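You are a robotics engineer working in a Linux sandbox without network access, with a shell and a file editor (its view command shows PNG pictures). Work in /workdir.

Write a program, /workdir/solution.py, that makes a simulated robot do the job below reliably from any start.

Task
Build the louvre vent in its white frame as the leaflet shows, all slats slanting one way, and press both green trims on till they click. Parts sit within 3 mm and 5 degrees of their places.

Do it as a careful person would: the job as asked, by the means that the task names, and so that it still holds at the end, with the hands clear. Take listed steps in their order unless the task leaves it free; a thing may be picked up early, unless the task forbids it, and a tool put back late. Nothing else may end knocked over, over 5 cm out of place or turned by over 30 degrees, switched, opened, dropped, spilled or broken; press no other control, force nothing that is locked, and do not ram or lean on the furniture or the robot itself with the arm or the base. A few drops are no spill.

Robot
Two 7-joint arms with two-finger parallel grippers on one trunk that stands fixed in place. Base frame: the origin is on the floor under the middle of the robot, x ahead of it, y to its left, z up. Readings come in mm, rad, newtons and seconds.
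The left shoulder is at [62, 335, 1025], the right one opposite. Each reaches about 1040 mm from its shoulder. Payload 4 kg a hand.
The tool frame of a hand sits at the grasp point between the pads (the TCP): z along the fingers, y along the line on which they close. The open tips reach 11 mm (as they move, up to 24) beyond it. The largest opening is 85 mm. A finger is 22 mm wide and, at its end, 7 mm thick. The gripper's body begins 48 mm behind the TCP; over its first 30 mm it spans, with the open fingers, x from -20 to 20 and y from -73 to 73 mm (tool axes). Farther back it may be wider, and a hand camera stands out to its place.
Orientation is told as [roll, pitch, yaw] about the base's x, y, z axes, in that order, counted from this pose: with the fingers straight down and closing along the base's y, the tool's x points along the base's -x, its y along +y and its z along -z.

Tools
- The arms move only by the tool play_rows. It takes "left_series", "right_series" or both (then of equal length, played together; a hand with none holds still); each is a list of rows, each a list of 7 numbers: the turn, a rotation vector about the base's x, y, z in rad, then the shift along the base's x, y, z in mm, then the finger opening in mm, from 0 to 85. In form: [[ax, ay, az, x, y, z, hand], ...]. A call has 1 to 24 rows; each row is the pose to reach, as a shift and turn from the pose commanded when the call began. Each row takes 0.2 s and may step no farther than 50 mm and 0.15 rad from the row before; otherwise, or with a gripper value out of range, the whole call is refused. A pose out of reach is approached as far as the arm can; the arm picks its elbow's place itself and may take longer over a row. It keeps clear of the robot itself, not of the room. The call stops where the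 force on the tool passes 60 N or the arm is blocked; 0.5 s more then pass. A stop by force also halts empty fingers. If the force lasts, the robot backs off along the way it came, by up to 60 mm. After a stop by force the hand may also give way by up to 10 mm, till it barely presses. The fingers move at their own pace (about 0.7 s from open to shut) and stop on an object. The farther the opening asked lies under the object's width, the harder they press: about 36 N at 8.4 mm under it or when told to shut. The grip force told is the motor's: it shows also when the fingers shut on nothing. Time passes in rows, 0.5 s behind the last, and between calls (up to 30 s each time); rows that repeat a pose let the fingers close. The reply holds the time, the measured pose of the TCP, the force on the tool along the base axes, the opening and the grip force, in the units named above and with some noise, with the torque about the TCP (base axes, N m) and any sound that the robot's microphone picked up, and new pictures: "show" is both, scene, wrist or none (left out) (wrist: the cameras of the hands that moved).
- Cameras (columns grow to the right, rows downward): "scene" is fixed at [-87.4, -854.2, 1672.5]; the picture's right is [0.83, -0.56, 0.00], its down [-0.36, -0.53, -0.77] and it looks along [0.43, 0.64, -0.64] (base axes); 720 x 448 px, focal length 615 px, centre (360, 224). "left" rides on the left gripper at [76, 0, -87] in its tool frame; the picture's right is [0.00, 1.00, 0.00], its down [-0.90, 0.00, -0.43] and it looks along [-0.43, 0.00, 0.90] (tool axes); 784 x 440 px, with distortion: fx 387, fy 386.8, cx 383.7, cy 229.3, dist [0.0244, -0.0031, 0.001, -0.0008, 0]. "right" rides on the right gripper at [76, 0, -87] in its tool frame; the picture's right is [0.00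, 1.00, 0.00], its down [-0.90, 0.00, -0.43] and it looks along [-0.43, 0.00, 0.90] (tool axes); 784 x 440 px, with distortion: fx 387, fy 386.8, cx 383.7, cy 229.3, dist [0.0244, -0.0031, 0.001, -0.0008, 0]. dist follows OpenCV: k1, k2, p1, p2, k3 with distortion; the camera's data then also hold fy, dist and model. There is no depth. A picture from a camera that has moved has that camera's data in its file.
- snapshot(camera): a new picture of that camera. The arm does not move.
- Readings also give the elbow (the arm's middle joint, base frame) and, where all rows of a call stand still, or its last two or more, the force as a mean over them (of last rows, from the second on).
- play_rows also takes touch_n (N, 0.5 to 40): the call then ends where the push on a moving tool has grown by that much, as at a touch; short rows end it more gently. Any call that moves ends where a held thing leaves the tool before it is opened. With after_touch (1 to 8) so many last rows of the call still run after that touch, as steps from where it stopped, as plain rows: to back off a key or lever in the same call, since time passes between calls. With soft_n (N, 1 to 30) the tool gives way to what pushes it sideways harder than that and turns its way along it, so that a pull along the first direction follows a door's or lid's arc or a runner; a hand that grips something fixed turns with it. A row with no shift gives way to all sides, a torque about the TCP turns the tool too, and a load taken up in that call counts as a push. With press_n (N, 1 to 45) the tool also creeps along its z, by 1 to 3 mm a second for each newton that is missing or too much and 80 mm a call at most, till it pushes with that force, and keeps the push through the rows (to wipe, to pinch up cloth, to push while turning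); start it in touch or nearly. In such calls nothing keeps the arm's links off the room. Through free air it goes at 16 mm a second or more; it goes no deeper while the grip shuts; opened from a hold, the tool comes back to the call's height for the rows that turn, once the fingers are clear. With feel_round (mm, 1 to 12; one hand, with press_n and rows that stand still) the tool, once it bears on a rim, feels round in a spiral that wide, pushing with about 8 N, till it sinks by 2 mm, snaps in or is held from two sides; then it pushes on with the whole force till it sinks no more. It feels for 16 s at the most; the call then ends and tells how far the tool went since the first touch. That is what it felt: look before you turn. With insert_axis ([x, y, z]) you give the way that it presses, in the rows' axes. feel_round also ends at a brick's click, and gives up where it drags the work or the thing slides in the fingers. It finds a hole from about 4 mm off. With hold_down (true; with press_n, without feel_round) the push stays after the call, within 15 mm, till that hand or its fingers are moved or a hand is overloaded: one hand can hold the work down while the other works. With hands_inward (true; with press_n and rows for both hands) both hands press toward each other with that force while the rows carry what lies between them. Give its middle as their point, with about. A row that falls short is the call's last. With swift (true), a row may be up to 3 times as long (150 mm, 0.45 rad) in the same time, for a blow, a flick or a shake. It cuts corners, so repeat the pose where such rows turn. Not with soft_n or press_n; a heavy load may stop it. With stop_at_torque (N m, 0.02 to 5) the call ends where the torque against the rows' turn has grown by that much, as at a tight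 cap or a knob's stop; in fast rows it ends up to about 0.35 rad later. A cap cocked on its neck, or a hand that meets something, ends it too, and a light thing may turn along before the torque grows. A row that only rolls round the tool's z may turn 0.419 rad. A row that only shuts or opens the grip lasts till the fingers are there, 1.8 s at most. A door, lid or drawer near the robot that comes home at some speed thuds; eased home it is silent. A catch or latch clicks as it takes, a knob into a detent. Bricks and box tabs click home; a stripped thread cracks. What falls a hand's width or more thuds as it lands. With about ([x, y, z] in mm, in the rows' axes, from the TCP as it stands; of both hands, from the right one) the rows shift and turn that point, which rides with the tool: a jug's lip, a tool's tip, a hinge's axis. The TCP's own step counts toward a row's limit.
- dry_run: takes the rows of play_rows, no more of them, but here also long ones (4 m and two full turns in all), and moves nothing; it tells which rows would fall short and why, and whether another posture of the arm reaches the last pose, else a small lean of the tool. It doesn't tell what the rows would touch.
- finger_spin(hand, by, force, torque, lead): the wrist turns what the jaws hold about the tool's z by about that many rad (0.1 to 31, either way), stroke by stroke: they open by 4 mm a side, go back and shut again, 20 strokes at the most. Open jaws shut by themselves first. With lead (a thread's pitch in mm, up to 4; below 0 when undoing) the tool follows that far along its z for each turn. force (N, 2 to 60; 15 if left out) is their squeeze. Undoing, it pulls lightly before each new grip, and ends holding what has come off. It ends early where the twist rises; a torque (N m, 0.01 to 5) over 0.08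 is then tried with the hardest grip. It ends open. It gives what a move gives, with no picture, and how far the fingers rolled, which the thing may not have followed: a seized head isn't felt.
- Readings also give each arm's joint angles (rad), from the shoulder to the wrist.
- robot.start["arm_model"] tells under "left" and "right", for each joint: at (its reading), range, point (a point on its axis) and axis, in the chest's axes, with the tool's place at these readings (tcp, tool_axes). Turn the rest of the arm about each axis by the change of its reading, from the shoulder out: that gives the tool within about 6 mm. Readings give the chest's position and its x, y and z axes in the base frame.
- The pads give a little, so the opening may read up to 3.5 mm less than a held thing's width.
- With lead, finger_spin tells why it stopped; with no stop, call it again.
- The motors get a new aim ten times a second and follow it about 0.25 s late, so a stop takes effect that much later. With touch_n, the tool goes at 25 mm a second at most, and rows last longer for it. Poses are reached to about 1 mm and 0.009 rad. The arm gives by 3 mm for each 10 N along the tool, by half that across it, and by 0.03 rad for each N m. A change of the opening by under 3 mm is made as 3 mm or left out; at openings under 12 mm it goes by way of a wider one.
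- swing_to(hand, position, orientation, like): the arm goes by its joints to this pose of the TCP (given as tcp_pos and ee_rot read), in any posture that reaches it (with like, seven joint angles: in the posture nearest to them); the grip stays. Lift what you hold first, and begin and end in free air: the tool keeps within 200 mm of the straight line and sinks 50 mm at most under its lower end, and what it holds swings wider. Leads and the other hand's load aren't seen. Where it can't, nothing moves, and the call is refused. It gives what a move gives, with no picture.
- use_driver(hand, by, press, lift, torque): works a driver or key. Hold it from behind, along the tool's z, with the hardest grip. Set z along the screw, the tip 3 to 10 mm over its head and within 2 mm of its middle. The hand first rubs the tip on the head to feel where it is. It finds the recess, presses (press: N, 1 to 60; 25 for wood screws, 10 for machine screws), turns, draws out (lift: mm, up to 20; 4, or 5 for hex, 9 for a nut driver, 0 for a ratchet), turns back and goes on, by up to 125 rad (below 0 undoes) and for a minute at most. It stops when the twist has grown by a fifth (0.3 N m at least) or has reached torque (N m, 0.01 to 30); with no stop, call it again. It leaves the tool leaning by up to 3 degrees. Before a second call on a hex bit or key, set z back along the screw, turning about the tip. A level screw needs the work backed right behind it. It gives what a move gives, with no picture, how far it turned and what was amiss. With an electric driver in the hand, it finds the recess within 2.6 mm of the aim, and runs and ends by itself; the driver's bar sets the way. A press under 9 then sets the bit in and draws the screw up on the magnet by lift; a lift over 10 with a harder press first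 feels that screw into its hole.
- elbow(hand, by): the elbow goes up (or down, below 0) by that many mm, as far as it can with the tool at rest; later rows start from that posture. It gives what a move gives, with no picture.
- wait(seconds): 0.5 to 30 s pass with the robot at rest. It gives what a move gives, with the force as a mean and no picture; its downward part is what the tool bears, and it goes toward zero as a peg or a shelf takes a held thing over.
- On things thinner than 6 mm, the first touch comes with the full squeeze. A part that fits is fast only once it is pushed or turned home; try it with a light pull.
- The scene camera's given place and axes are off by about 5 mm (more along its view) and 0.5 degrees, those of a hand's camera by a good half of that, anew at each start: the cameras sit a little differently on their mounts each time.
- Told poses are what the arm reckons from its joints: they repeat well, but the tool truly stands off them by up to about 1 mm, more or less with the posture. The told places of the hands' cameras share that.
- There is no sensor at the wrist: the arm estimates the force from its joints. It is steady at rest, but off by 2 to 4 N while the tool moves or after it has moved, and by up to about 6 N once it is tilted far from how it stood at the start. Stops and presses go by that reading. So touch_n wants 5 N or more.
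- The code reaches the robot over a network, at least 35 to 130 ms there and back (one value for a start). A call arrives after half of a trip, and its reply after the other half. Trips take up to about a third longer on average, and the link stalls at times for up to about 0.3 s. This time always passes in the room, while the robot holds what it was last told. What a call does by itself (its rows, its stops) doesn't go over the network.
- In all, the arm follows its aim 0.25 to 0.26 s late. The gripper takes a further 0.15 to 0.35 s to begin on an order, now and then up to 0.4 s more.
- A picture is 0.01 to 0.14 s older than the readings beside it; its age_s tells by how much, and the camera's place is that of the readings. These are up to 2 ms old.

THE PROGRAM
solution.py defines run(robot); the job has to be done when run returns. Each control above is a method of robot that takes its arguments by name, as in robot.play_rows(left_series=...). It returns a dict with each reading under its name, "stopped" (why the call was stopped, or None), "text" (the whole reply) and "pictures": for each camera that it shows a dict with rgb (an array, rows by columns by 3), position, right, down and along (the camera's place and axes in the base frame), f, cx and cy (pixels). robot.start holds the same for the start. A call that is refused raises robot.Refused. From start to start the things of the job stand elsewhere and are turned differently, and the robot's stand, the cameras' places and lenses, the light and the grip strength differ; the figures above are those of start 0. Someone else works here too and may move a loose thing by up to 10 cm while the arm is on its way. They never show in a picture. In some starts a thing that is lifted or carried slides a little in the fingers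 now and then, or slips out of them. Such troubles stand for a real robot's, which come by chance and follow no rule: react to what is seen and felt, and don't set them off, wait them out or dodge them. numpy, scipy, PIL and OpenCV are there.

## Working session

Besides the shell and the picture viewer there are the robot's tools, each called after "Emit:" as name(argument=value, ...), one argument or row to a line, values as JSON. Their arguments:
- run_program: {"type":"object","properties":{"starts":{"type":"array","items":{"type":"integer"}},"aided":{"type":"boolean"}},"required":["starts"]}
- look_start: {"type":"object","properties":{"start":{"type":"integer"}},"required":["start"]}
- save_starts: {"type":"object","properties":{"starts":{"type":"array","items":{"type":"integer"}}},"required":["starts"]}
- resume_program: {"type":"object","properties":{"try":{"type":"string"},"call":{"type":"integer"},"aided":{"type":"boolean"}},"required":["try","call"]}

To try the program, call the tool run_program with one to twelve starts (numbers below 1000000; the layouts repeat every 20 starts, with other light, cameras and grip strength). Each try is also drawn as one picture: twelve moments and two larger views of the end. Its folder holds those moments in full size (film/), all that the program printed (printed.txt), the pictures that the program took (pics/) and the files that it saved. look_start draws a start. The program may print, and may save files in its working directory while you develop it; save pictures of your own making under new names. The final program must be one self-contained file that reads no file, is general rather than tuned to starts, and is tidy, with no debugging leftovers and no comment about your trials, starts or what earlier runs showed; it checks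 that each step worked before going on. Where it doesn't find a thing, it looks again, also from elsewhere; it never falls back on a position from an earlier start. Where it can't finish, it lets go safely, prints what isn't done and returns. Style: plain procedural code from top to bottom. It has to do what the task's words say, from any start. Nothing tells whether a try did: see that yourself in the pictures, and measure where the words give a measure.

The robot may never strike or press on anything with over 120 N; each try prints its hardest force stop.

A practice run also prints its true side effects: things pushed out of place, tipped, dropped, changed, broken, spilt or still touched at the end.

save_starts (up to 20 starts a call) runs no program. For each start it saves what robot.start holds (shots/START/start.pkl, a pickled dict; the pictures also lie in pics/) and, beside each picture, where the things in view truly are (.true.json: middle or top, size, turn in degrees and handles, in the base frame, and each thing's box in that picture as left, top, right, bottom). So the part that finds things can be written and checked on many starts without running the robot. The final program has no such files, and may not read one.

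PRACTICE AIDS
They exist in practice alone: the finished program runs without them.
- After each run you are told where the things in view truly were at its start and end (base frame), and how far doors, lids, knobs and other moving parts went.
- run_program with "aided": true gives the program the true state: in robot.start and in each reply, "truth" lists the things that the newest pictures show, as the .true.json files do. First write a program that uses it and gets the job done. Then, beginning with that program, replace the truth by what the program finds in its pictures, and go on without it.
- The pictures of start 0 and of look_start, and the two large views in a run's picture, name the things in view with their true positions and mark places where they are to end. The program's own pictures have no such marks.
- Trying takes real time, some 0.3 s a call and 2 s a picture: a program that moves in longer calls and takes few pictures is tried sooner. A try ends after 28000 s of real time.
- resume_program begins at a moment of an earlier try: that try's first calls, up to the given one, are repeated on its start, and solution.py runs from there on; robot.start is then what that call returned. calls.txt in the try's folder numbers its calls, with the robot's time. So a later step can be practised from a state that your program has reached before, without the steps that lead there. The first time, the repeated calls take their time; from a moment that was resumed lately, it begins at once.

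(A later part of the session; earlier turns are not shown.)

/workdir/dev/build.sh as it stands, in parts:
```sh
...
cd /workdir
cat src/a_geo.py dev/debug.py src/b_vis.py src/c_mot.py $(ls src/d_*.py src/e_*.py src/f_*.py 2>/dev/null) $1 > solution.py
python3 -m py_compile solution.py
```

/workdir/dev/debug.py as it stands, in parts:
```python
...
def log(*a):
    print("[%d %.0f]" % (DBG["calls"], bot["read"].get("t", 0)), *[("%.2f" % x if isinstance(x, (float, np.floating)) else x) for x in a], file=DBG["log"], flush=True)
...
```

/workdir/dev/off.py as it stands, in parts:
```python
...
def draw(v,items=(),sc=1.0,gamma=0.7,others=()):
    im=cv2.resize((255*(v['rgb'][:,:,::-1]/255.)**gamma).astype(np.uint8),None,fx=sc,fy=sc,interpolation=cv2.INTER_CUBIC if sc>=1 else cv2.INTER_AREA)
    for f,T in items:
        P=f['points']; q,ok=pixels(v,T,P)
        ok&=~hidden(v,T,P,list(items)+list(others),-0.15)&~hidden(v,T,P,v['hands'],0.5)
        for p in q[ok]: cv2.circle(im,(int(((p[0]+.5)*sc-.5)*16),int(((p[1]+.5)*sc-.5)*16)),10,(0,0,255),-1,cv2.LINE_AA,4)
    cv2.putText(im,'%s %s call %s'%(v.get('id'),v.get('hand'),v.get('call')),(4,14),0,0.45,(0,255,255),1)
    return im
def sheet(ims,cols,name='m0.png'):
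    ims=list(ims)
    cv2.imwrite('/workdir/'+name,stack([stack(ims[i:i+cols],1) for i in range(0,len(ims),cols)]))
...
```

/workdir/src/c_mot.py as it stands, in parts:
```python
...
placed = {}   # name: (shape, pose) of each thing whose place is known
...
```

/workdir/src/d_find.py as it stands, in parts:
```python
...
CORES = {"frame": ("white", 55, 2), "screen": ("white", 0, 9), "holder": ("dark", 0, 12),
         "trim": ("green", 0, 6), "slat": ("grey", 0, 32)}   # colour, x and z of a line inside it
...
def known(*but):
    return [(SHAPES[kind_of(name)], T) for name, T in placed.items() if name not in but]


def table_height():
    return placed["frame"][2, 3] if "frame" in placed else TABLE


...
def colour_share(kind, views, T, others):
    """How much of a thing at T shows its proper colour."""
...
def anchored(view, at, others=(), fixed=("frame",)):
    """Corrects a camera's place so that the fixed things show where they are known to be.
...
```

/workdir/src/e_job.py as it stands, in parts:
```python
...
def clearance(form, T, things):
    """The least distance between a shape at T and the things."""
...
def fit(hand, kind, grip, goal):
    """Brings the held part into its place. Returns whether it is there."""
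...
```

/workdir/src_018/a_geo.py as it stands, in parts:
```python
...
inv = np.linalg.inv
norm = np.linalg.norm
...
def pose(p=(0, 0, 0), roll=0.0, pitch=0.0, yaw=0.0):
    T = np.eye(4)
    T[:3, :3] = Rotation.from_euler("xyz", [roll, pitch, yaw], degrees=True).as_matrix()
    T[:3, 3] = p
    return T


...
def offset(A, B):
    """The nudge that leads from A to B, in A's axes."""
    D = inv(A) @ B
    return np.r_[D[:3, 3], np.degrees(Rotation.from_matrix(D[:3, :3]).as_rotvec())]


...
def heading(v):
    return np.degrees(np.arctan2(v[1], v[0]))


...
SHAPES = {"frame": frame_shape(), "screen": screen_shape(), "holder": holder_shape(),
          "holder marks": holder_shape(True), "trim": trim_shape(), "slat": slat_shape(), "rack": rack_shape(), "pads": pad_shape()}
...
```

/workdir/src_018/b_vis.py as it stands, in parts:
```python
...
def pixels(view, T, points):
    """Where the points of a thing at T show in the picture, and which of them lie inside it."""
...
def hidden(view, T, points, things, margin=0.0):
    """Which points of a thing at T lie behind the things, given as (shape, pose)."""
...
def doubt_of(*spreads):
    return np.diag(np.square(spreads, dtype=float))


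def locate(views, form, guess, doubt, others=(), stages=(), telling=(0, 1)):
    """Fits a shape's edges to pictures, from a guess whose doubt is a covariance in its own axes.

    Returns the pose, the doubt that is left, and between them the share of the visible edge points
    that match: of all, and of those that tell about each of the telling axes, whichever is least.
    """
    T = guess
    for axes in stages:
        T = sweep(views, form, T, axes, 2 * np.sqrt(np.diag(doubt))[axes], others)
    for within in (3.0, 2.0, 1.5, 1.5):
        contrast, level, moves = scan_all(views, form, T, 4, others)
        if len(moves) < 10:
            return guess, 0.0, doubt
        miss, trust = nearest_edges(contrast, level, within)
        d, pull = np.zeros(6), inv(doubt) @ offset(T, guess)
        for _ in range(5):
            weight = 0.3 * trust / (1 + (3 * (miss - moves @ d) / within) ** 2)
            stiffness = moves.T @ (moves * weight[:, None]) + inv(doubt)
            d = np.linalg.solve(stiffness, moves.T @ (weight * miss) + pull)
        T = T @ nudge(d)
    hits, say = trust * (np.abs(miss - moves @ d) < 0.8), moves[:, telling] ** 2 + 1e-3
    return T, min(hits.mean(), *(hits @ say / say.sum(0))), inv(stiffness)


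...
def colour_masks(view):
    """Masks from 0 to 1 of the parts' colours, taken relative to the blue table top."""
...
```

Emit:
run_program(
  starts=[0,1,2,3,4,10,12,16],
)

```text
start 0: the program ran to its end; ended at 427 s after 240 calls; force stops 0; side effects: none; picture: runs/019_start0/film.png
truly, at the start (base frame, mm): insect screen middle [484.0, 321.0, 749.0], turned 13.0 degrees; slat holder middle [345.0, 2.0, 762.0], turned -86.0 degrees; slat holder middle [421.0, 49.0, 762.0], turned -94.0 degrees; louvre slat middle [399.0, -282.0, 769.0], turned 0.0 degrees; louvre slat middle [433.0, -282.0, 769.0], turned 0.0 degrees; louvre slat middle [467.0, -282.0, 769.0], turned 0.0 degrees; louvre slat middle [501.0, -282.0, 769.0], turned 0.0 degrees; louvre slat middle [535.0, -282.0, 769.0], turned 0.0 degrees; louvre slat middle [569.0, -282.0, 769.0], turned 0.0 degrees; louvre slat middle [603.0, -282.0, 769.0], turned 0.0 degrees; louvre slat middle [637.0, -282.0, 769.0], turned 0.0 degrees; cover trim middle [518.0, 222.0, 746.0], turned 0.0 degrees; cover trim middle [493.0, -177.0, 746.0], turned 0.0 degrees; louvre frame middle [558.0, 20.0, 775.0], turned -90.0 degrees; louvre leaflet middle [843.0, 24.0, 873.0], turned -80.0 degrees
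truly, at the end (base frame, mm): insect screen middle [559.0, 20.0, 752.0], turned 90.0 degrees; slat holder middle [503.0, 21.0, 765.0], turned -90.0 degrees; slat holder middle [614.0, 21.0, 765.0], turned -90.0 degrees; louvre slat middle [559.0, 132.0, 782.0], turned 90.0 degrees; louvre slat middle [558.0, 100.0, 782.0], turned 90.0 degrees; louvre slat middle [565.0, -199.0, 768.0], turned 90.0 degrees; louvre slat middle [474.0, -186.0, 756.0], turned 63.0 degrees; louvre slat middle [560.0, -106.0, 796.0], turned 90.0 degrees; louvre slat middle [557.0, -258.0, 779.0], turned 173.0 degrees; louvre slat middle [604.0, -282.0, 769.0], turned 0.0 degrees; louvre slat middle [637.0, -282.0, 769.0], turned 0.0 degrees; cover trim middle [528.0, 195.0, 746.0], turned 11.0 degrees; cover trim middle [493.0, -177.0, 746.0], turned 0.0 degrees

start 1: the program ran to its end; ended at 432 s after 243 calls; force stops 0; side effects: none; picture: runs/019_start1/film.png
truly, at the start (base frame, mm): insect screen middle [630.0, 431.0, 749.0], turned 10.0 degrees; slat holder middle [483.0, 116.0, 762.0], turned -91.0 degrees; slat holder middle [395.0, 111.0, 762.0], turned 102.0 degrees; louvre slat middle [449.0, -182.0, 769.0], turned 0.0 degrees; louvre slat middle [483.0, -182.0, 769.0], turned 0.0 degrees; louvre slat middle [517.0, -182.0, 769.0], turned 0.0 degrees; louvre slat middle [551.0, -182.0, 769.0], turned 0.0 degrees; louvre slat middle [585.0, -182.0, 769.0], turned 0.0 degrees; louvre slat middle [619.0, -182.0, 769.0], turned 0.0 degrees; louvre slat middle [653.0, -182.0, 769.0], turned 0.0 degrees; louvre slat middle [687.0, -182.0, 769.0], turned 0.0 degrees; cover trim middle [546.0, 320.0, 746.0], turned -3.0 degrees; cover trim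 middle [561.0, -76.0, 746.0], turned -2.0 degrees; louvre frame middle [608.0, 120.0, 775.0], turned -90.0 degrees; louvre leaflet middle [875.0, 89.0, 873.0], turned -95.0 degrees
truly, at the end (base frame, mm): insect screen middle [609.0, 119.0, 752.0], turned 90.0 degrees; slat holder middle [664.0, 120.0, 765.0], turned -90.0 degrees; slat holder middle [553.0, 121.0, 765.0], turned -90.0 degrees; louvre slat middle [517.0, -173.0, 769.0], turned 0.0 degrees; louvre slat middle [615.0, -85.0, 754.0], turned 89.0 degrees; louvre slat middle [569.0, -177.0, 765.0], turned 38.0 degrees; louvre slat middle [619.0, -175.0, 769.0], turned 0.0 degrees; louvre slat middle [653.0, -182.0, 769.0], turned 0.0 degrees; louvre slat middle [687.0, -182.0, 769.0], turned 0.0 degrees; cover trim middle [546.0, 320.0, 746.0], turned -3.0 degrees; cover trim middle [559.0, -74.0, 746.0], turned -1.0 degrees; louvre frame middle [608.0, 120.0, 775.0], turned -90.0 degrees

start 2: the program ran to its end; ended at 437 s after 242 calls; force stops 0; side effects: none; picture: runs/019_start2/film.png
truly, at the start (base frame, mm): insect screen middle [531.0, 285.0, 749.0], turned -3.0 degrees; slat holder middle [436.0, -53.0, 762.0], turned -82.0 degrees; slat holder middle [374.0, -37.0, 762.0], turned -93.0 degrees; louvre slat middle [399.0, -332.0, 769.0], turned 0.0 degrees; louvre slat middle [433.0, -332.0, 769.0], turned 0.0 degrees; louvre slat middle [467.0, -332.0, 769.0], turned 0.0 degrees; louvre slat middle [501.0, -332.0, 769.0], turned 0.0 degrees; louvre slat middle [535.0, -332.0, 769.0], turned 0.0 degrees; louvre slat middle [569.0, -332.0, 769.0], turned 0.0 degrees; louvre slat middle [603.0, -332.0, 769.0], turned 0.0 degrees; louvre slat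 middle [637.0, -332.0, 769.0], turned 0.0 degrees; cover trim middle [550.0, 167.0, 746.0], turned 1.0 degrees; cover trim middle [491.0, -229.0, 746.0], turned 3.0 degrees; louvre frame middle [558.0, -30.0, 775.0], turned -90.0 degrees
truly, at the end (base frame, mm): insect screen middle [557.0, -31.0, 752.0], turned -90.0 degrees; slat holder middle [613.0, -30.0, 765.0], turned -90.0 degrees; slat holder middle [502.0, -30.0, 765.0], turned -90.0 degrees; louvre slat middle [557.0, 81.0, 782.0], turned 90.0 degrees; louvre slat middle [571.0, -245.0, 751.0], turned 90.0 degrees; louvre slat middle [509.0, -262.0, 748.0], turned -91.0 degrees; louvre slat middle [557.0, -108.0, 788.0], turned -88.0 degrees; louvre slat middle [541.0, -255.0, 754.0], turned -91.0 degrees; louvre slat middle [569.0, -332.0, 769.0], turned 0.0 degrees; louvre slat middle [603.0, -332.0, 769.0], turned 0.0 degrees; louvre slat middle [637.0, -332.0, 769.0], turned 0.0 degrees; cover trim middle [550.0, 166.0, 746.0], turned 0.0 degrees; cover trim middle [491.0, -229.0, 746.0], turned 3.0 degrees; louvre frame middle [557.0, -30.0, 775.0], turned -90.0 degrees

start 3: the program ran to its end; ended at 489 s after 274 calls; force stops 0; side effects: none; picture: runs/019_start3/film.png
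truly, at the start (base frame, mm): insect screen middle [665.0, 374.0, 749.0], turned -167.0 degrees; slat holder middle [490.0, 86.0, 762.0], turned -94.0 degrees; slat holder middle [412.0, 90.0, 762.0], turned 88.0 degrees; louvre slat middle [449.0, -232.0, 769.0], turned 0.0 degrees; louvre slat middle [483.0, -232.0, 769.0], turned 0.0 degrees; louvre slat middle [517.0, -232.0, 769.0], turned 0.0 degrees; louvre slat middle [551.0, -232.0, 769.0], turned 0.0 degrees; louvre slat middle [585.0, -232.0, 769.0], turned 0.0 degrees; louvre slat middle [619.0, -232.0, 769.0], turned 0.0 degrees; louvre slat middle [653.0, -232.0, 769.0], turned 0.0 degrees; louvre slat middle [687.0, -232.0, 769.0], turned 0.0 degrees; cover trim middle [531.0, 263.0, 746.0], turned 2.0 degrees; cover trim middle [564.0, -140.0, 746.0], turned 1.0 degrees; louvre frame middle [608.0, 70.0, 775.0], turned -90.0 degrees
truly, at the end (base frame, mm): insect screen middle [607.0, 69.0, 752.0], turned -90.0 degrees; slat holder middle [664.0, 70.0, 765.0], turned -90.0 degrees; slat holder middle [553.0, 70.0, 765.0], turned -90.0 degrees; louvre slat middle [609.0, 181.0, 782.0], turned 90.0 degrees; louvre slat middle [609.0, 149.0, 782.0], turned 90.0 degrees; louvre slat middle [608.0, 117.0, 782.0], turned 90.0 degrees; louvre slat middle [540.0, -150.0, 758.0], turned 90.0 degrees; louvre slat middle [590.0, -231.0, 769.0], turned 2.0 degrees; louvre slat middle [631.0, -150.0, 758.0], turned 91.0 degrees; louvre slat middle [626.0, -112.0, 753.0], turned 91.0 degrees; louvre slat middle [687.0, -232.0, 769.0], turned 0.0 degrees; cover trim middle [531.0, 263.0, 746.0], turned 2.0 degrees; cover trim middle [564.0, -139.0, 746.0], turned 1.0 degrees; louvre frame middle [608.0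, 69.0, 775.0], turned -90.0 degrees

start 4: the program crashed; ended at 142 s after 70 calls; force stops 0; side effects: none; picture: runs/019_start4/film.png
truly, at the start (base frame, mm): insect screen middle [481.0, 339.0, 749.0], turned -173.0 degrees; slat holder middle [426.0, 25.0, 762.0], turned -92.0 degrees; slat holder middle [361.0, -6.0, 762.0], turned 91.0 degrees; louvre slat middle [399.0, -282.0, 769.0], turned 0.0 degrees; louvre slat middle [433.0, -282.0, 769.0], turned 0.0 degrees; louvre slat middle [467.0, -282.0, 769.0], turned 0.0 degrees; louvre slat middle [501.0, -282.0, 769.0], turned 0.0 degrees; louvre slat middle [535.0, -282.0, 769.0], turned 0.0 degrees; louvre slat middle [569.0, -282.0, 769.0], turned 0.0 degrees; louvre slat middle [603.0, -282.0, 769.0], turned 0.0 degrees; louvre slat middle [637.0, -282.0, 769.0], turned 0.0 degrees; cover trim middle [480.0, 221.0, 746.0], turned 6.0 degrees; cover trim middle [491.0, -193.0, 746.0], turned -1.0 degrees; louvre frame middle [558.0, 20.0, 775.0], turned -90.0 degrees
truly, at the end (base frame, mm): insect screen middle [525.0, 104.0, 795.0], turned -122.0 degrees; slat holder middle [401.0, 20.0, 746.0], turned -93.0 degrees; slat holder middle [339.0, -11.0, 746.0], turned 90.0 degrees; louvre slat middle [399.0, -282.0, 769.0], turned 0.0 degrees; louvre slat middle [433.0, -282.0, 769.0], turned 0.0 degrees; louvre slat middle [467.0, -282.0, 769.0], turned 0.0 degrees; louvre slat middle [501.0, -282.0, 769.0], turned 0.0 degrees; louvre slat middle [535.0, -282.0, 769.0], turned 0.0 degrees; louvre slat middle [569.0, -282.0, 769.0], turned 0.0 degrees; louvre slat middle [603.0, -282.0, 769.0], turned 0.0 degrees; louvre slat middle [637.0, -282.0, 769.0],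 turned 0.0 degrees; cover trim middle [480.0, 221.0, 746.0], turned 6.0 degrees; cover trim middle [491.0, -193.0, 746.0], turned -1.0 degrees; louvre frame middle [558.0, 20.0, 775.0], turned -90.0 degrees
Traceback (most recent call last):
  File "solution.py", line 1051, in run
    for name, goal in steps():
                      ~~~~~^^
  File "solution.py", line 977, in steps
    yield f"slat {k + 1}", slat_place(k)
                           ~~~~~~~~~~^^^
  File "solution.py", line 963, in slat_place
    far, near = (placed[name][:3, 3] + placed[name][:3, :3] @ seat[:3, 3] for name in ("holder far", "holder near"))
    ^^^^^^^^^
  File "solution.py", line 963, in <genexpr>
    far, near = (placed[name][:3, 3] + placed[name][:3, :3] @ seat[:3, 3] for name in ("holder far", "holder near"))
                 ~~~~~~^^^^^^
KeyError: 'holder far'

start 10: the program crashed; ended at 153 s after 72 calls; force stops 0; side effects: none; picture: runs/019_start10/film.png
truly, at the start (base frame, mm): insect screen middle [544.0, 292.0, 749.0], turned 8.0 degrees; slat holder middle [403.0, -27.0, 762.0], turned -90.0 degrees; slat holder middle [443.0, -34.0, 762.0], turned -91.0 degrees; louvre slat middle [399.0, -332.0, 769.0], turned 0.0 degrees; louvre slat middle [433.0, -332.0, 769.0], turned 0.0 degrees; louvre slat middle [467.0, -332.0, 769.0], turned 0.0 degrees; louvre slat middle [501.0, -332.0, 769.0], turned 0.0 degrees; louvre slat middle [535.0, -332.0, 769.0], turned 0.0 degrees; louvre slat middle [569.0, -332.0, 769.0], turned 0.0 degrees; louvre slat middle [603.0, -332.0, 769.0], turned 0.0 degrees; louvre slat middle [637.0, -332.0, 769.0], turned 0.0 degrees; cover trim middle [530.0, 200.0, 746.0], turned 0.0 degrees; cover trim middle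 [488.0, -240.0, 746.0], turned 0.0 degrees; louvre frame middle [558.0, -30.0, 775.0], turned -90.0 degrees
truly, at the end (base frame, mm): insect screen middle [551.0, 215.0, 760.0], turned -15.0 degrees; slat holder middle [380.0, -28.0, 746.0], turned -91.0 degrees; slat holder middle [536.0, -30.0, 781.0], turned -91.0 degrees; louvre slat middle [399.0, -332.0, 769.0], turned 0.0 degrees; louvre slat middle [569.0, -332.0, 769.0], turned 0.0 degrees; louvre slat middle [603.0, -332.0, 769.0], turned 0.0 degrees; louvre slat middle [637.0, -332.0, 769.0], turned 0.0 degrees; cover trim middle [530.0, 200.0, 746.0], turned 0.0 degrees; cover trim middle [488.0, -240.0, 746.0], turned 0.0 degrees; louvre frame middle [558.0, -30.0, 775.0], turned -90.0 degrees; louvre leaflet middle [798.0, -93.0, 873.0], turned -90.0 degrees
Traceback (most recent call last):
  File "solution.py", line 1051, in run
    for name, goal in steps():
                      ~~~~~^^
  File "solution.py", line 977, in steps
    yield f"slat {k + 1}", slat_place(k)
                           ~~~~~~~~~~^^^
  File "solution.py", line 963, in slat_place
    far, near = (placed[name][:3, 3] + placed[name][:3, :3] @ seat[:3, 3] for name in ("holder far", "holder near"))
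    ^^^^^^^^^
  File "solution.py", line 963, in <genexpr>
    far, near = (placed[name][:3, 3] + placed[name][:3, :3] @ seat[:3, 3] for name in ("holder far", "holder near"))
                 ~~~~~~^^^^^^
KeyError: 'holder far'

start 12: the program ran to its end; ended at 349 s after 188 calls; force stops 0; side effects: none; picture: runs/019_start12/film.png
truly, at the start (base frame, mm): insect screen middle [606.0, 236.0, 749.0], turned 2.0 degrees; slat holder middle [418.0, -83.0, 762.0], turned -94.0 degrees; slat holder middle [494.0, -89.0, 762.0], turned -92.0 degrees; louvre slat middle [449.0, -382.0, 769.0], turned 0.0 degrees; louvre slat middle [483.0, -382.0, 769.0], turned 0.0 degrees; louvre slat middle [517.0, -382.0, 769.0], turned 0.0 degrees; louvre slat middle [551.0, -382.0, 769.0], turned 0.0 degrees; louvre slat middle [585.0, -382.0, 769.0], turned 0.0 degrees; louvre slat middle [619.0, -382.0, 769.0], turned 0.0 degrees; louvre slat middle [653.0, -382.0, 769.0], turned 0.0 degrees; louvre slat middle [687.0, -382.0, 769.0], turned 0.0 degrees; cover trim middle [573.0, 124.0, 746.0], turned -2.0 degrees; cover trim middle [577.0, -284.0, 746.0], turned -1.0 degrees; louvre frame middle [608.0, -80.0, 775.0], turned -90.0 degrees
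truly, at the end (base frame, mm): insect screen middle [608.0, -80.0, 752.0], turned 90.0 degrees; slat holder middle [553.0, -79.0, 765.0], turned -90.0 degrees; slat holder middle [663.0, -79.0, 765.0], turned -90.0 degrees; louvre slat middle [611.0, -260.0, 749.0], turned -91.0 degrees; louvre slat middle [465.0, -381.0, 765.0], turned 0.0 degrees; louvre slat middle [584.0, -311.0, 748.0], turned 89.0 degrees; louvre slat middle [542.0, -362.0, 765.0], turned -27.0 degrees; louvre slat middle [587.0, -382.0, 769.0], turned 0.0 degrees; louvre slat middle [619.0, -382.0, 769.0], turned 0.0 degrees; louvre slat middle [653.0, -382.0, 769.0], turned 0.0 degrees; louvre slat middle [687.0, -382.0, 769.0], turned 0.0 degrees; cover trim middle [585.0, 80.0, 779.0], turned 91.0 degrees; cover trim middle [577.0, -284.0, 746.0], turned -1.0 degrees; louvre frame middle [608.0, -80.0, 775.0], turned -90.0 degrees

start 16: the program crashed; ended at 148 s after 75 calls; force stops 0; side effects: none; picture: runs/019_start16/film.png
truly, at the start (base frame, mm): insect screen middle [566.0, 213.0, 749.0], turned -1.0 degrees; slat holder middle [487.0, -66.0, 762.0], turned -86.0 degrees; slat holder middle [547.0, -50.0, 762.0], turned -87.0 degrees; louvre slat middle [499.0, -382.0, 769.0], turned 0.0 degrees; louvre slat middle [533.0, -382.0, 769.0], turned 0.0 degrees; louvre slat middle [567.0, -382.0, 769.0], turned 0.0 degrees; louvre slat middle [601.0, -382.0, 769.0], turned 0.0 degrees; louvre slat middle [635.0, -382.0, 769.0], turned 0.0 degrees; louvre slat middle [669.0, -382.0, 769.0], turned 0.0 degrees; louvre slat middle [703.0, -382.0, 769.0], turned 0.0 degrees; louvre slat middle [737.0, -382.0, 769.0], turned 0.0 degrees; cover trim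 middle [607.0, 132.0, 746.0], turned 2.0 degrees; cover trim middle [597.0, -282.0, 746.0], turned 2.0 degrees; louvre frame middle [658.0, -80.0, 775.0], turned -90.0 degrees
truly, at the end (base frame, mm): insect screen middle [653.0, 10.0, 776.0], turned 85.0 degrees; slat holder middle [515.0, -63.0, 746.0], turned -91.0 degrees; slat holder middle [714.0, -80.0, 765.0], turned -90.0 degrees; louvre slat middle [499.0, -382.0, 769.0], turned 0.0 degrees; louvre slat middle [533.0, -382.0, 769.0], turned 0.0 degrees; louvre slat middle [567.0, -382.0, 769.0], turned 0.0 degrees; louvre slat middle [601.0, -382.0, 769.0], turned 0.0 degrees; louvre slat middle [635.0, -382.0, 769.0], turned 0.0 degrees; louvre slat middle [669.0, -382.0, 769.0], turned 0.0 degrees; louvre slat middle [703.0, -382.0, 769.0], turned 0.0 degrees; louvre slat middle [737.0, -382.0, 769.0], turned 0.0 degrees; cover trim middle [607.0, 132.0, 746.0], turned 2.0 degrees; cover trim middle [597.0, -282.0, 746.0], turned 2.0 degrees; louvre frame middle [658.0, -80.0, 775.0], turned -90.0 degrees
Traceback (most recent call last):
  File "solution.py", line 1051, in run
    for name, goal in steps():
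                      ~~~~~^^
  File "solution.py", line 977, in steps
    yield f"slat {k + 1}", slat_place(k)
                           ~~~~~~~~~~^^^
  File "solution.py", line 963, in slat_place
    far, near = (placed[name][:3, 3] + placed[name][:3, :3] @ seat[:3, 3] for name in ("holder far", "holder near"))
    ^^^^^^^^^
  File "solution.py", line 963, in <genexpr>
    far, near = (placed[name][:3, 3] + placed[name][:3, :3] @ seat[:3, 3] for name in ("holder far", "holder near"))
                 ~~~~~~^^^^^^
KeyError: 'holder far'
```

```bash
cd /workdir && cat > dev/t1.py <<'E'
from dev.off import *
ims=[]
for p in sorted(glob.glob('runs/019*/d*.pkl')):
    r=p.split('/')[1]; d=L(p); v=V(r,d['ids'][1])
    q=pixels(v,np.eye(4),np.array([[*d['last'][:2,3],765]]))[0][0].astype(int)
    im=draw(v); w=150 if d['kind']=='slat' else 230
    im=cv2.copyMakeBorder(im,300,300,300,300,0)[300+q[1]-int(w*.8):300+q[1]+int(w*.8),300+q[0]-w:300+q[0]+w]
    im=cv2.resize(im,(228,182),interpolation=cv2.INTER_AREA)
    cv2.putText(im,'%s %d %s'%(r[9:],d['ids'][0],d['kind']),(2,12),0,0.45,(0,255,255),1); ims.append(im)
print(len(ims)); sheet(ims,7)
E
python3 dev/t1.py
```

```text
34
```

View /workdir/m0.png

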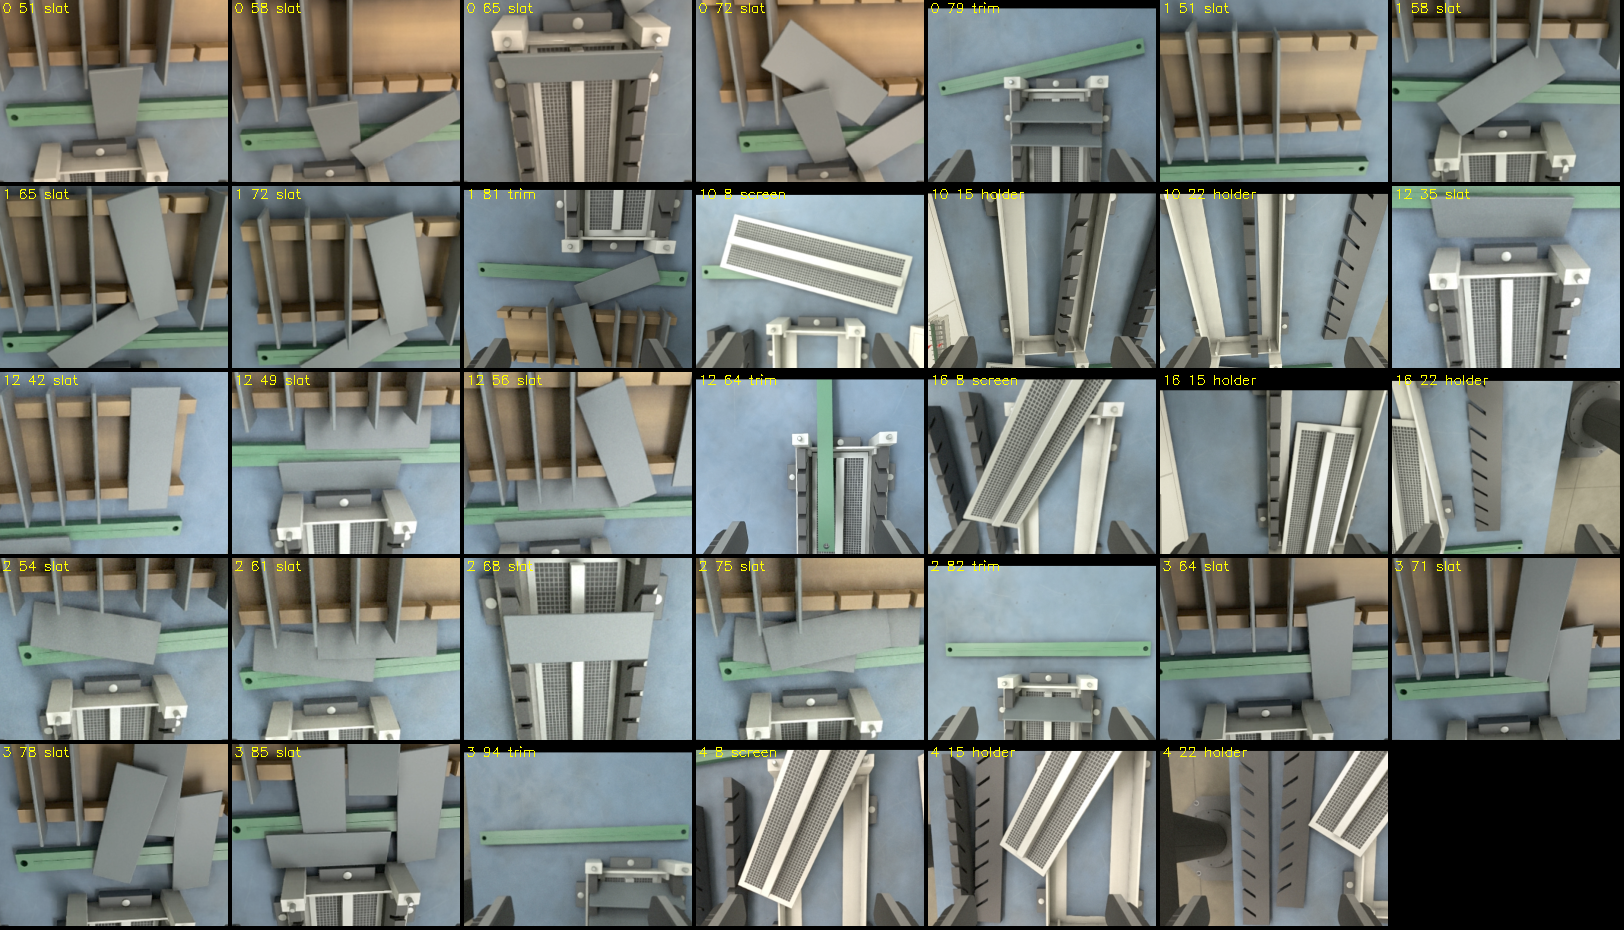

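```bash
cd /workdir && cat > src/d_lost.py <<'E'


# ---------------------------------------------------------------- finding a part that lies anyhow

def clues(view, kind, others):
    """Maps of the edges that no known thing explains (their direction doubled, as a complex number)
    and of the plain areas in a part's colour."""
    light = np.log(view["image"] + 25)
    slopes = cv2.Sobel(light, -1, 1, 0) / 8 + 1j * cv2.Sobel(light, -1, 0, 1) / 8
    power = (np.abs(slopes) ** 2).sum(-1)
    edges = (slopes ** 2).sum(-1) / (power + 0.03 ** 2)
    plain = colour_masks(view)[CORES[kind][0] if kind != "screen" else "grey"].copy()
    if kind in ("slat", "trim"):
        plain *= (1 - cv2.GaussianBlur(np.abs(edges), (0, 0), 1.5)) * (1 - 0.5 * colour_masks(view)["white"])
    for k, (form, T) in enumerate(others):
        q, ok = pixels(view, T, form["points"])
        ok &= ~hidden(view, T, form["points"], others, -0.15)
        ends = pixels(view, T, form["points"][ok] + 2 * form["tangents"][ok])[0]
        for a, b in zip(np.rint(2 * q[ok] - ends).astype(int), np.rint(ends).astype(int)):
            (u0, v0), (u1, v1) = np.maximum(np.minimum(a, b) - 2, 0), np.maximum(a, b) + 3
            patch = edges[v0:v1, u0:u1]
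            patch[(patch * np.conj(complex(*(b - a)) ** 2)).real < -0.8 * np.abs(patch) * norm(b - a) ** 2] *= 0.3
    return edges.astype(np.complex64), plain.astype(np.float32)


def box_scores(views, maps, half, poses):
    """How well a box, centred at each of many poses, lies on the clues."""
    signs = np.array([s for s in itertools.product((-1, 0, 1), repeat=3) if np.count_nonzero(s) in (1, 2)])
    sizes = np.where(signs == 0, half, 1).prod(1)
    face = np.count_nonzero(signs, axis=1) == 1
    rows = [(s * half + (s == 0) * half * (t, t, t) * (1, 1, 1), s, f) for s, size, f in zip(signs, sizes, face)
            for n in [int(round(size ** 0.5 / 8)) if f else int(round(size ** 0.5 / 1.3)) * (size > 5)]
            for t in (np.arange(n) + 0.5) / max(n, 1) * 2 - 1]
    points, signs, face = [np.array(column) for column in zip(*rows)]
    R, p = poses[:, :3, :3], poses[:, None, :3, 3]
    P = points @ R.transpose(0, 2, 1) + p
    ahead = P[:, ~face] + (signs[~face] == 0) @ R.transpose(0, 2, 1)
    total = np.zeros(len(poses))
    for view, (edges, plain) in zip(views, maps):
        eye = (view["pose"][:3, 3] - p) @ R
        q, inside = pixels(view, np.eye(4), P)
        shown = (signs * eye > half).any(-1)
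        u, v = np.rint(q * inside[..., None]).astype(int).transpose(2, 0, 1)
        along = (pixels(view, np.eye(4), ahead)[0] - q[:, ~face]) @ [1, 1j]
        on_edge = -(edges[v[:, ~face], u[:, ~face]] * np.conj(along ** 2)).real / (np.abs(along) ** 2 + 0.1)
        for value, part, weight in ((on_edge, ~face, 1.0), (plain[v[:, face], u[:, face]], face, 0.4)):
            total += weight * (value * (shown & inside)[:, part]).sum(1) / (shown[:, part].sum(1) + 1e-6)
    return total / len(views)


def jittered(poses, spreads, rng):
    steps = rng.normal(size=(len(poses), 6)) * spreads * rng.uniform(0.1, 1, (len(poses), 1))
    moves = np.tile(np.eye(4), (len(poses), 1, 1))
    moves[:, :3, :3] = Rotation.from_rotvec(np.radians(steps[:, 3:])).as_matrix()
    moves[:, :3, 3] = steps[:, :3]
    return poses @ moves


def likely_poses(kind, views, others, last, spread):
    """Poses that may be a fallen part's: many random ones near its last, the better ones bred on."""
    lo, hi = SHAPES[kind]["boxes"][0]
    half, rng, n = (hi - lo) / 2, np.random.default_rng(len(views)), 30000
    turns = np.c_[rng.choice((0, 90), n) * (kind != "screen") + rng.normal(0, 20, n), rng.normal(0, 700 / half[1], n),
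                  heading(last[:, 1]) - 90 + rng.normal(0, 0.6 * spread, n)]
    poses = np.tile(np.eye(4), (n, 1, 1))
    poses[:, :3, :3] = Rotation.from_euler("yxz", turns, degrees=True).as_matrix()
    poses[:, :2, 3] = last[:2, 3] + rng.normal(0, spread, (n, 2))
    poses[:, 2, 3] = table_height() + np.abs(poses[:, 2, :3]) @ half + 50 * rng.random(n) ** 2
    sharp = [clues(view, kind, others) for view in views]
    swing = np.degrees(1 / np.array([half[1], max(half[0], half[2], 15), half[1]]))
    for blur, count, brood in ((7, 1000, 0), (6, 600, 8), (5, 400, 12), (4, 250, 16), (3, 150, 20), (2.2, 100, 30),
                               (1.6, 60, 40), (1.2, 40, 50), (1.0, 30, 50)):
        maps = [((blur + 1) / 2 * (cv2.GaussianBlur(e.real, (0, 0), blur) + 1j * cv2.GaussianBlur(e.imag, (0, 0), blur)),
                 cv2.GaussianBlur(c, (0, 0), blur / 2)) for e, c in sharp]
        family = np.array([poses] + [jittered(poses, 1.3 * blur * np.r_[1, 2, 1, swing], rng) for _ in range(brood)])
        flat = family.reshape(-1, 4, 4)
        scores = np.concatenate([box_scores(views, maps, half, flat[i:i + 1000]) for i in range(0, len(flat), 1000)])
        sunk = table_height() + np.abs(flat[:, 2, :3]) @ half - flat[:, 2, 3]
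        scores = (scores - 0.03 * np.maximum(sunk - 1, 0)).reshape(brood + 1, -1)
        ranks = np.argsort(-scores.max(0))[:count]
        poses = family[scores.argmax(0)[ranks], ranks]
    log("    bred", scores.max(0)[ranks][[0, 1, 2, 5, 10, 20]])  #D
    return poses @ pose(-(lo + hi) / 2)
E
cat > dev/t_lost.py <<'E'
from dev.off import *
import multiprocessing as mp, dev.off as O
def job(r):
    out=[]; extra={}
    O.log=lambda *a: None if 'anchor' in a[0] else print(*a)
    for p in sorted(glob.glob('runs/%s/d*.pkl'%r)):
        d=L(p); vs=[V(r,i) for i in d['ids']]; placed.clear(); placed.update(vs[0]['placed']); placed.update(extra)
        kind=d['kind']; t=time.process_time()
        vs=[anchored(v,placed['frame'])[0] for v in vs]
        P=likely_poses(kind,vs,known(),d['last'],30)
        T,m,doubt=locate(vs,SHAPES[kind],P[0],doubt_of(1.5,3,1.5,1,2,1),known())
        print(r,d['ids'][0],kind,'%.2f'%m,offset(P[0],T),'%.1fs'%(time.process_time()-t),flush=True)
        extra['%s loose f%d'%(kind,len(extra))]=T
        v=vs[1]; q=pixels(v,np.eye(4),np.array([[*d['last'][:2,3],765]]))[0][0].astype(int)
        im=draw(v,[(SHAPES[kind],T)]); w=130 if kind=='slat' else 230
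        im=cv2.copyMakeBorder(im,300,300,300,300,0)[300+q[1]-int(w*.8):300+q[1]+int(w*.8),300+q[0]-w:300+q[0]+w]
        im=cv2.resize(im,(228,182),interpolation=cv2.INTER_AREA)
        cv2.putText(im,'%s %d %.2f'%(r[9:],d['ids'][0],m),(2,12),0,0.45,(0,255,255),1); out.append(im)
    return out
rs=sorted(os.path.basename(p) for p in glob.glob('runs/019*'))
if len(sys.argv)>1: rs=['019_start'+a for a in sys.argv[1:]]
sheet(sum(mp.Pool(2).map(job,rs,1),[]),7)
E
time OMP_NUM_THREADS=1 OPENBLAS_NUM_THREADS=1 python3 dev/t_lost.py > /tmp/o.txt; grep -v bred /tmp/o.txt | head -5;  grep bred /tmp/o.txt | head -5
```

```text
019_start1 51 slat 0.68 [ 0.11  0.39  0.2   1.78 -0.49  0.29] 3.6s
019_start0 51 slat 0.18 [ 0.07  0.12 -0.13  0.23  0.14 -0.11] 3.9s
019_start1 58 slat 0.82 [ 0.19 -0.26  0.15  0.03 -1.31  0.26] 3.8s
019_start0 58 slat 0.16 [ 0.55 -0.16 -0.18 -0.32  0.98 -0.17] 3.8s
019_start1 65 slat 0.75 [-0.21  0.39 -0.05  0.13 -0.33  0.15] 3.8s
    bred [0.71 0.69 0.69 0.68 0.68 0.66]
    bred [0.54 0.54 0.53 0.47 0.45 0.43]
    bred [0.92 0.92 0.92 0.9  0.87 0.84]
    bred [0.51 0.51 0.5  0.46 0.44 0.43]
    bred [0.96 0.96 0.96 0.95 0.94 0.92]
real	1m7.895s
user	2m10.701s
sys	0m0.515s
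```

View /workdir/m0.png

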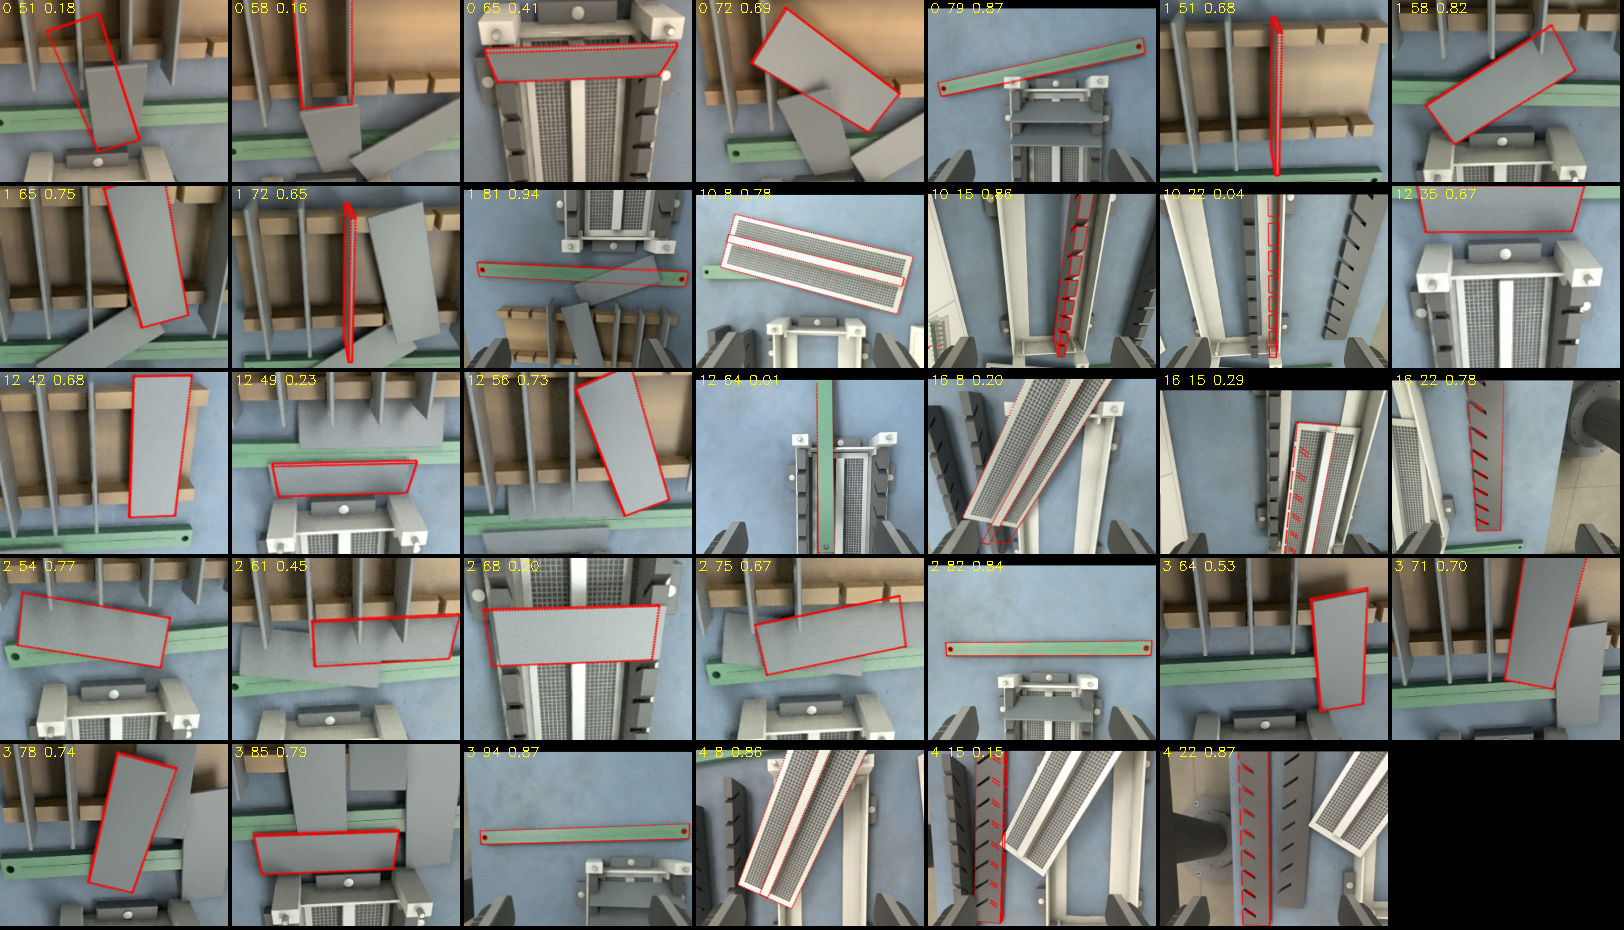

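```bash
cd /workdir && python3 - <<'E'
s=open('src/d_lost.py').read()
a=s.index("def likely_poses")
s=s[:a]+'''def likely_poses(kind, views, others, last, spread):
    """Poses that may be a fallen part's: many random ones near its last, the better ones bred on."""
    lo, hi = SHAPES[kind]["boxes"][0]
    half, rng, n = (hi - lo) / 2, np.random.default_rng(len(views) + int(spread)), 100000
    wide = rng.uniform(0.3, 1.6, n)
    turns = np.c_[rng.choice((0, 90), n) * (kind != "screen") + wide * rng.normal(0, 22, n),
                  wide * rng.normal(0, 900 / half[1], n),
                  heading(last[:, 1]) - 90 + wide * rng.normal(0, 30 * spread / half[1], n)]
    poses = np.tile(np.eye(4), (n, 1, 1))
    poses[:, :3, :3] = Rotation.from_euler("yxz", turns, degrees=True).as_matrix()
    poses[:, :2, 3] = last[:2, 3] + rng.normal(0, spread, (n, 2))
    poses[:, 2, 3] = table_height() + np.abs(poses[:, 2, :3]) @ half + 55 * rng.random(n) ** 2
    sharp = [clues(view, kind, others) for view in views]
    swing = np.degrees(1 / np.array([half[1], max(half[0], half[2], 15), half[1]]))
    for blur, count, brood in ((7, 2000, 0), (7, 1200, 8), (6, 800, 12), (5, 500, 16), (4, 300, 20), (3, 200, 30),
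                               (2.2, 120, 30), (1.6, 80, 40), (1.2, 60, 50), (1.0, 60, 50)):
        maps = [((blur + 1) / 2 * (cv2.GaussianBlur(e.real, (0, 0), blur) + 1j * cv2.GaussianBlur(e.imag, (0, 0), blur)),
                 cv2.GaussianBlur(c, (0, 0), blur / 2)) for e, c in sharp]
        spreads = 1.3 * blur * np.r_[1, half[1] / 25, 1, swing]
        family = np.array([poses] + [jittered(poses, spreads, rng) for _ in range(brood)])
        flat = family.reshape(-1, 4, 4)
        scores = np.concatenate([box_scores(views, maps, half, flat[i:i + 1000]) for i in range(0, len(flat), 1000)])
        sunk = table_height() + np.abs(flat[:, 2, :3]) @ half - flat[:, 2, 3]
        scores = (scores - 0.03 * np.maximum(sunk - 1, 0)).reshape(brood + 1, -1)
        ranks = np.argsort(-scores.max(0))[:count]
        poses = family[scores.argmax(0)[ranks], ranks]
    log("    bred", scores.max(0)[ranks][[0, 1, 2, 5, 10, 20]])  #D
    unlike = []
    for T in poses:
        if all(np.abs(T[:3, 3] - U[:3, 3]) @ (1, 1, 1) > 6 or abs(T[:3, 0] @ U[:3, 0]) < 0.98 for U in unlike):
            unlike.append(T)
    return unlike[:4]


def settled(kind, views, guess, others, slack=1.5):
    """How well a part that lies anyhow near the guess matches the pictures, and its exact pose."""
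    length = SHAPES[kind]["boxes"][0, 1, 1]
    doubt = doubt_of(slack, length / 10, slack, 60 * slack / length, 1.5 * slack, 60 * slack / length)
    T, _, doubt = locate(views, SHAPES[kind], guess, doubt, others, ([1],))
    T, match, _ = locate(views, SHAPES[kind], T, doubt + doubt_of(0.5, 2, 0.5, 0.3, 0.5, 0.3), others, ([1],), ())
    return match, T


def search_fallen(kind, views, others, last, spread):
    """How well the best pose of a fallen part matches the pictures, and that pose."""
    centre = pose(SHAPES[kind]["boxes"][0].mean(0))
    flips = [pose(), pose(pitch=180), pose(yaw=180), pose(roll=180)][:4 if kind == "holder" else 2]
    fits = []
    for middle in likely_poses(kind, views, others, last, spread):
        guesses = sorted((middle @ flip @ inv(centre) for flip in flips), key=lambda T: -T[2, 2])
        for guess in guesses[:4 if kind == "holder" else 1]:
            match, T = settled(kind, views, guess, others)
            marks = 0.0
            if kind == "holder":
                marks = locate(views, SHAPES["holder marks"], T, doubt_of(*[0.1] * 6), others, (), ())[1]
            colour = colour_share(kind, views, T, others)
            clash = max([0.0] + [-clearance(SHAPES[kind], T, [thing]) for thing in others]) if 0 else 0
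            log("    fallen", kind, match, marks, colour, offset(placed["frame"], T))  #D
            fits.append((match + marks + colour, match * (colour > 0.5), T))
    return max(fits, key=lambda fit: fit[0])[1:]
'''
open('src/d_lost.py','w').write(s)
s=open('src/b_vis.py').read()
s=s.replace("return T, min(hits.mean(), *(hits @ say / say.sum(0))), inv(stiffness)","return T, min([hits.mean(), *(hits @ say / say.sum(0))]), inv(stiffness)").replace("moves[:, telling] ** 2","moves[:, list(telling)] ** 2")
open('src/b_vis.py','w').write(s)
s=open('dev/t_lost.py').read()
s=s.replace("""        P=likely_poses(kind,vs,known(),d['last'],30)
        T,m,doubt=locate(vs,SHAPES[kind],P[0],doubt_of(1.5,3,1.5,1,2,1),known())
        print(r,d['ids'][0],kind,'%.2f'%m,offset(P[0],T),""","""        m,T=search_fallen(kind,vs,known(),d['last'],35)
        print(r,d['ids'][0],kind,'%.2f'%m,(T-d['last'])[:3,3],""")
s=s.replace("O.log=lambda *a: None if 'anchor' in a[0] else print(*a)","O.log=lambda *a: None if 'anchor' in a[0] else log(r[9:],d['ids'][0],*a)")
s=s.replace("w=130 if","w=130 if")
open('dev/t_lost.py','w').write(s)
E
time OMP_NUM_THREADS=1 OPENBLAS_NUM_THREADS=1 python3 dev/t_lost.py > /tmp/o.txt; grep "^019" /tmp/o.txt | sort -k4 | head -12
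```

```text
019_start12 49 slat 0.00 [  5.23  40.83 -90.84] 6.5s
019_start16 15 holder 0.00 [-69.05  89.95 -42.49] 16.4s
019_start12 64 trim 0.10 [ 17.62 -63.56 -54.11] 9.8s
019_start0 58 slat 0.35 [-56.21  46.74 -36.04] 8.2s
019_start10 15 holder 0.42 [-23.7   14.31 -69.66] 17.6s
019_start2 61 slat 0.58 [-32.93  14.93 -88.37] 6.9s
019_start2 75 slat 0.68 [-15.5  -26.88 -82.25] 7.3s
019_start12 42 slat 0.68 [-55.43  -6.68 -65.75] 6.3s
019_start12 35 slat 0.69 [  3.27 -32.08 -91.85] 7.1s
019_start3 64 slat 0.69 [-37.53  17.55 -73.73] 7.8s
019_start10 22 holder 0.70 [  3.74  22.44 -43.53] 15.1s
019_start0 51 slat 0.71 [ 20.63  16.45 -57.68] 8.4s
real	2m48.160s
user	5m25.212s
sys	0m0.387s
```

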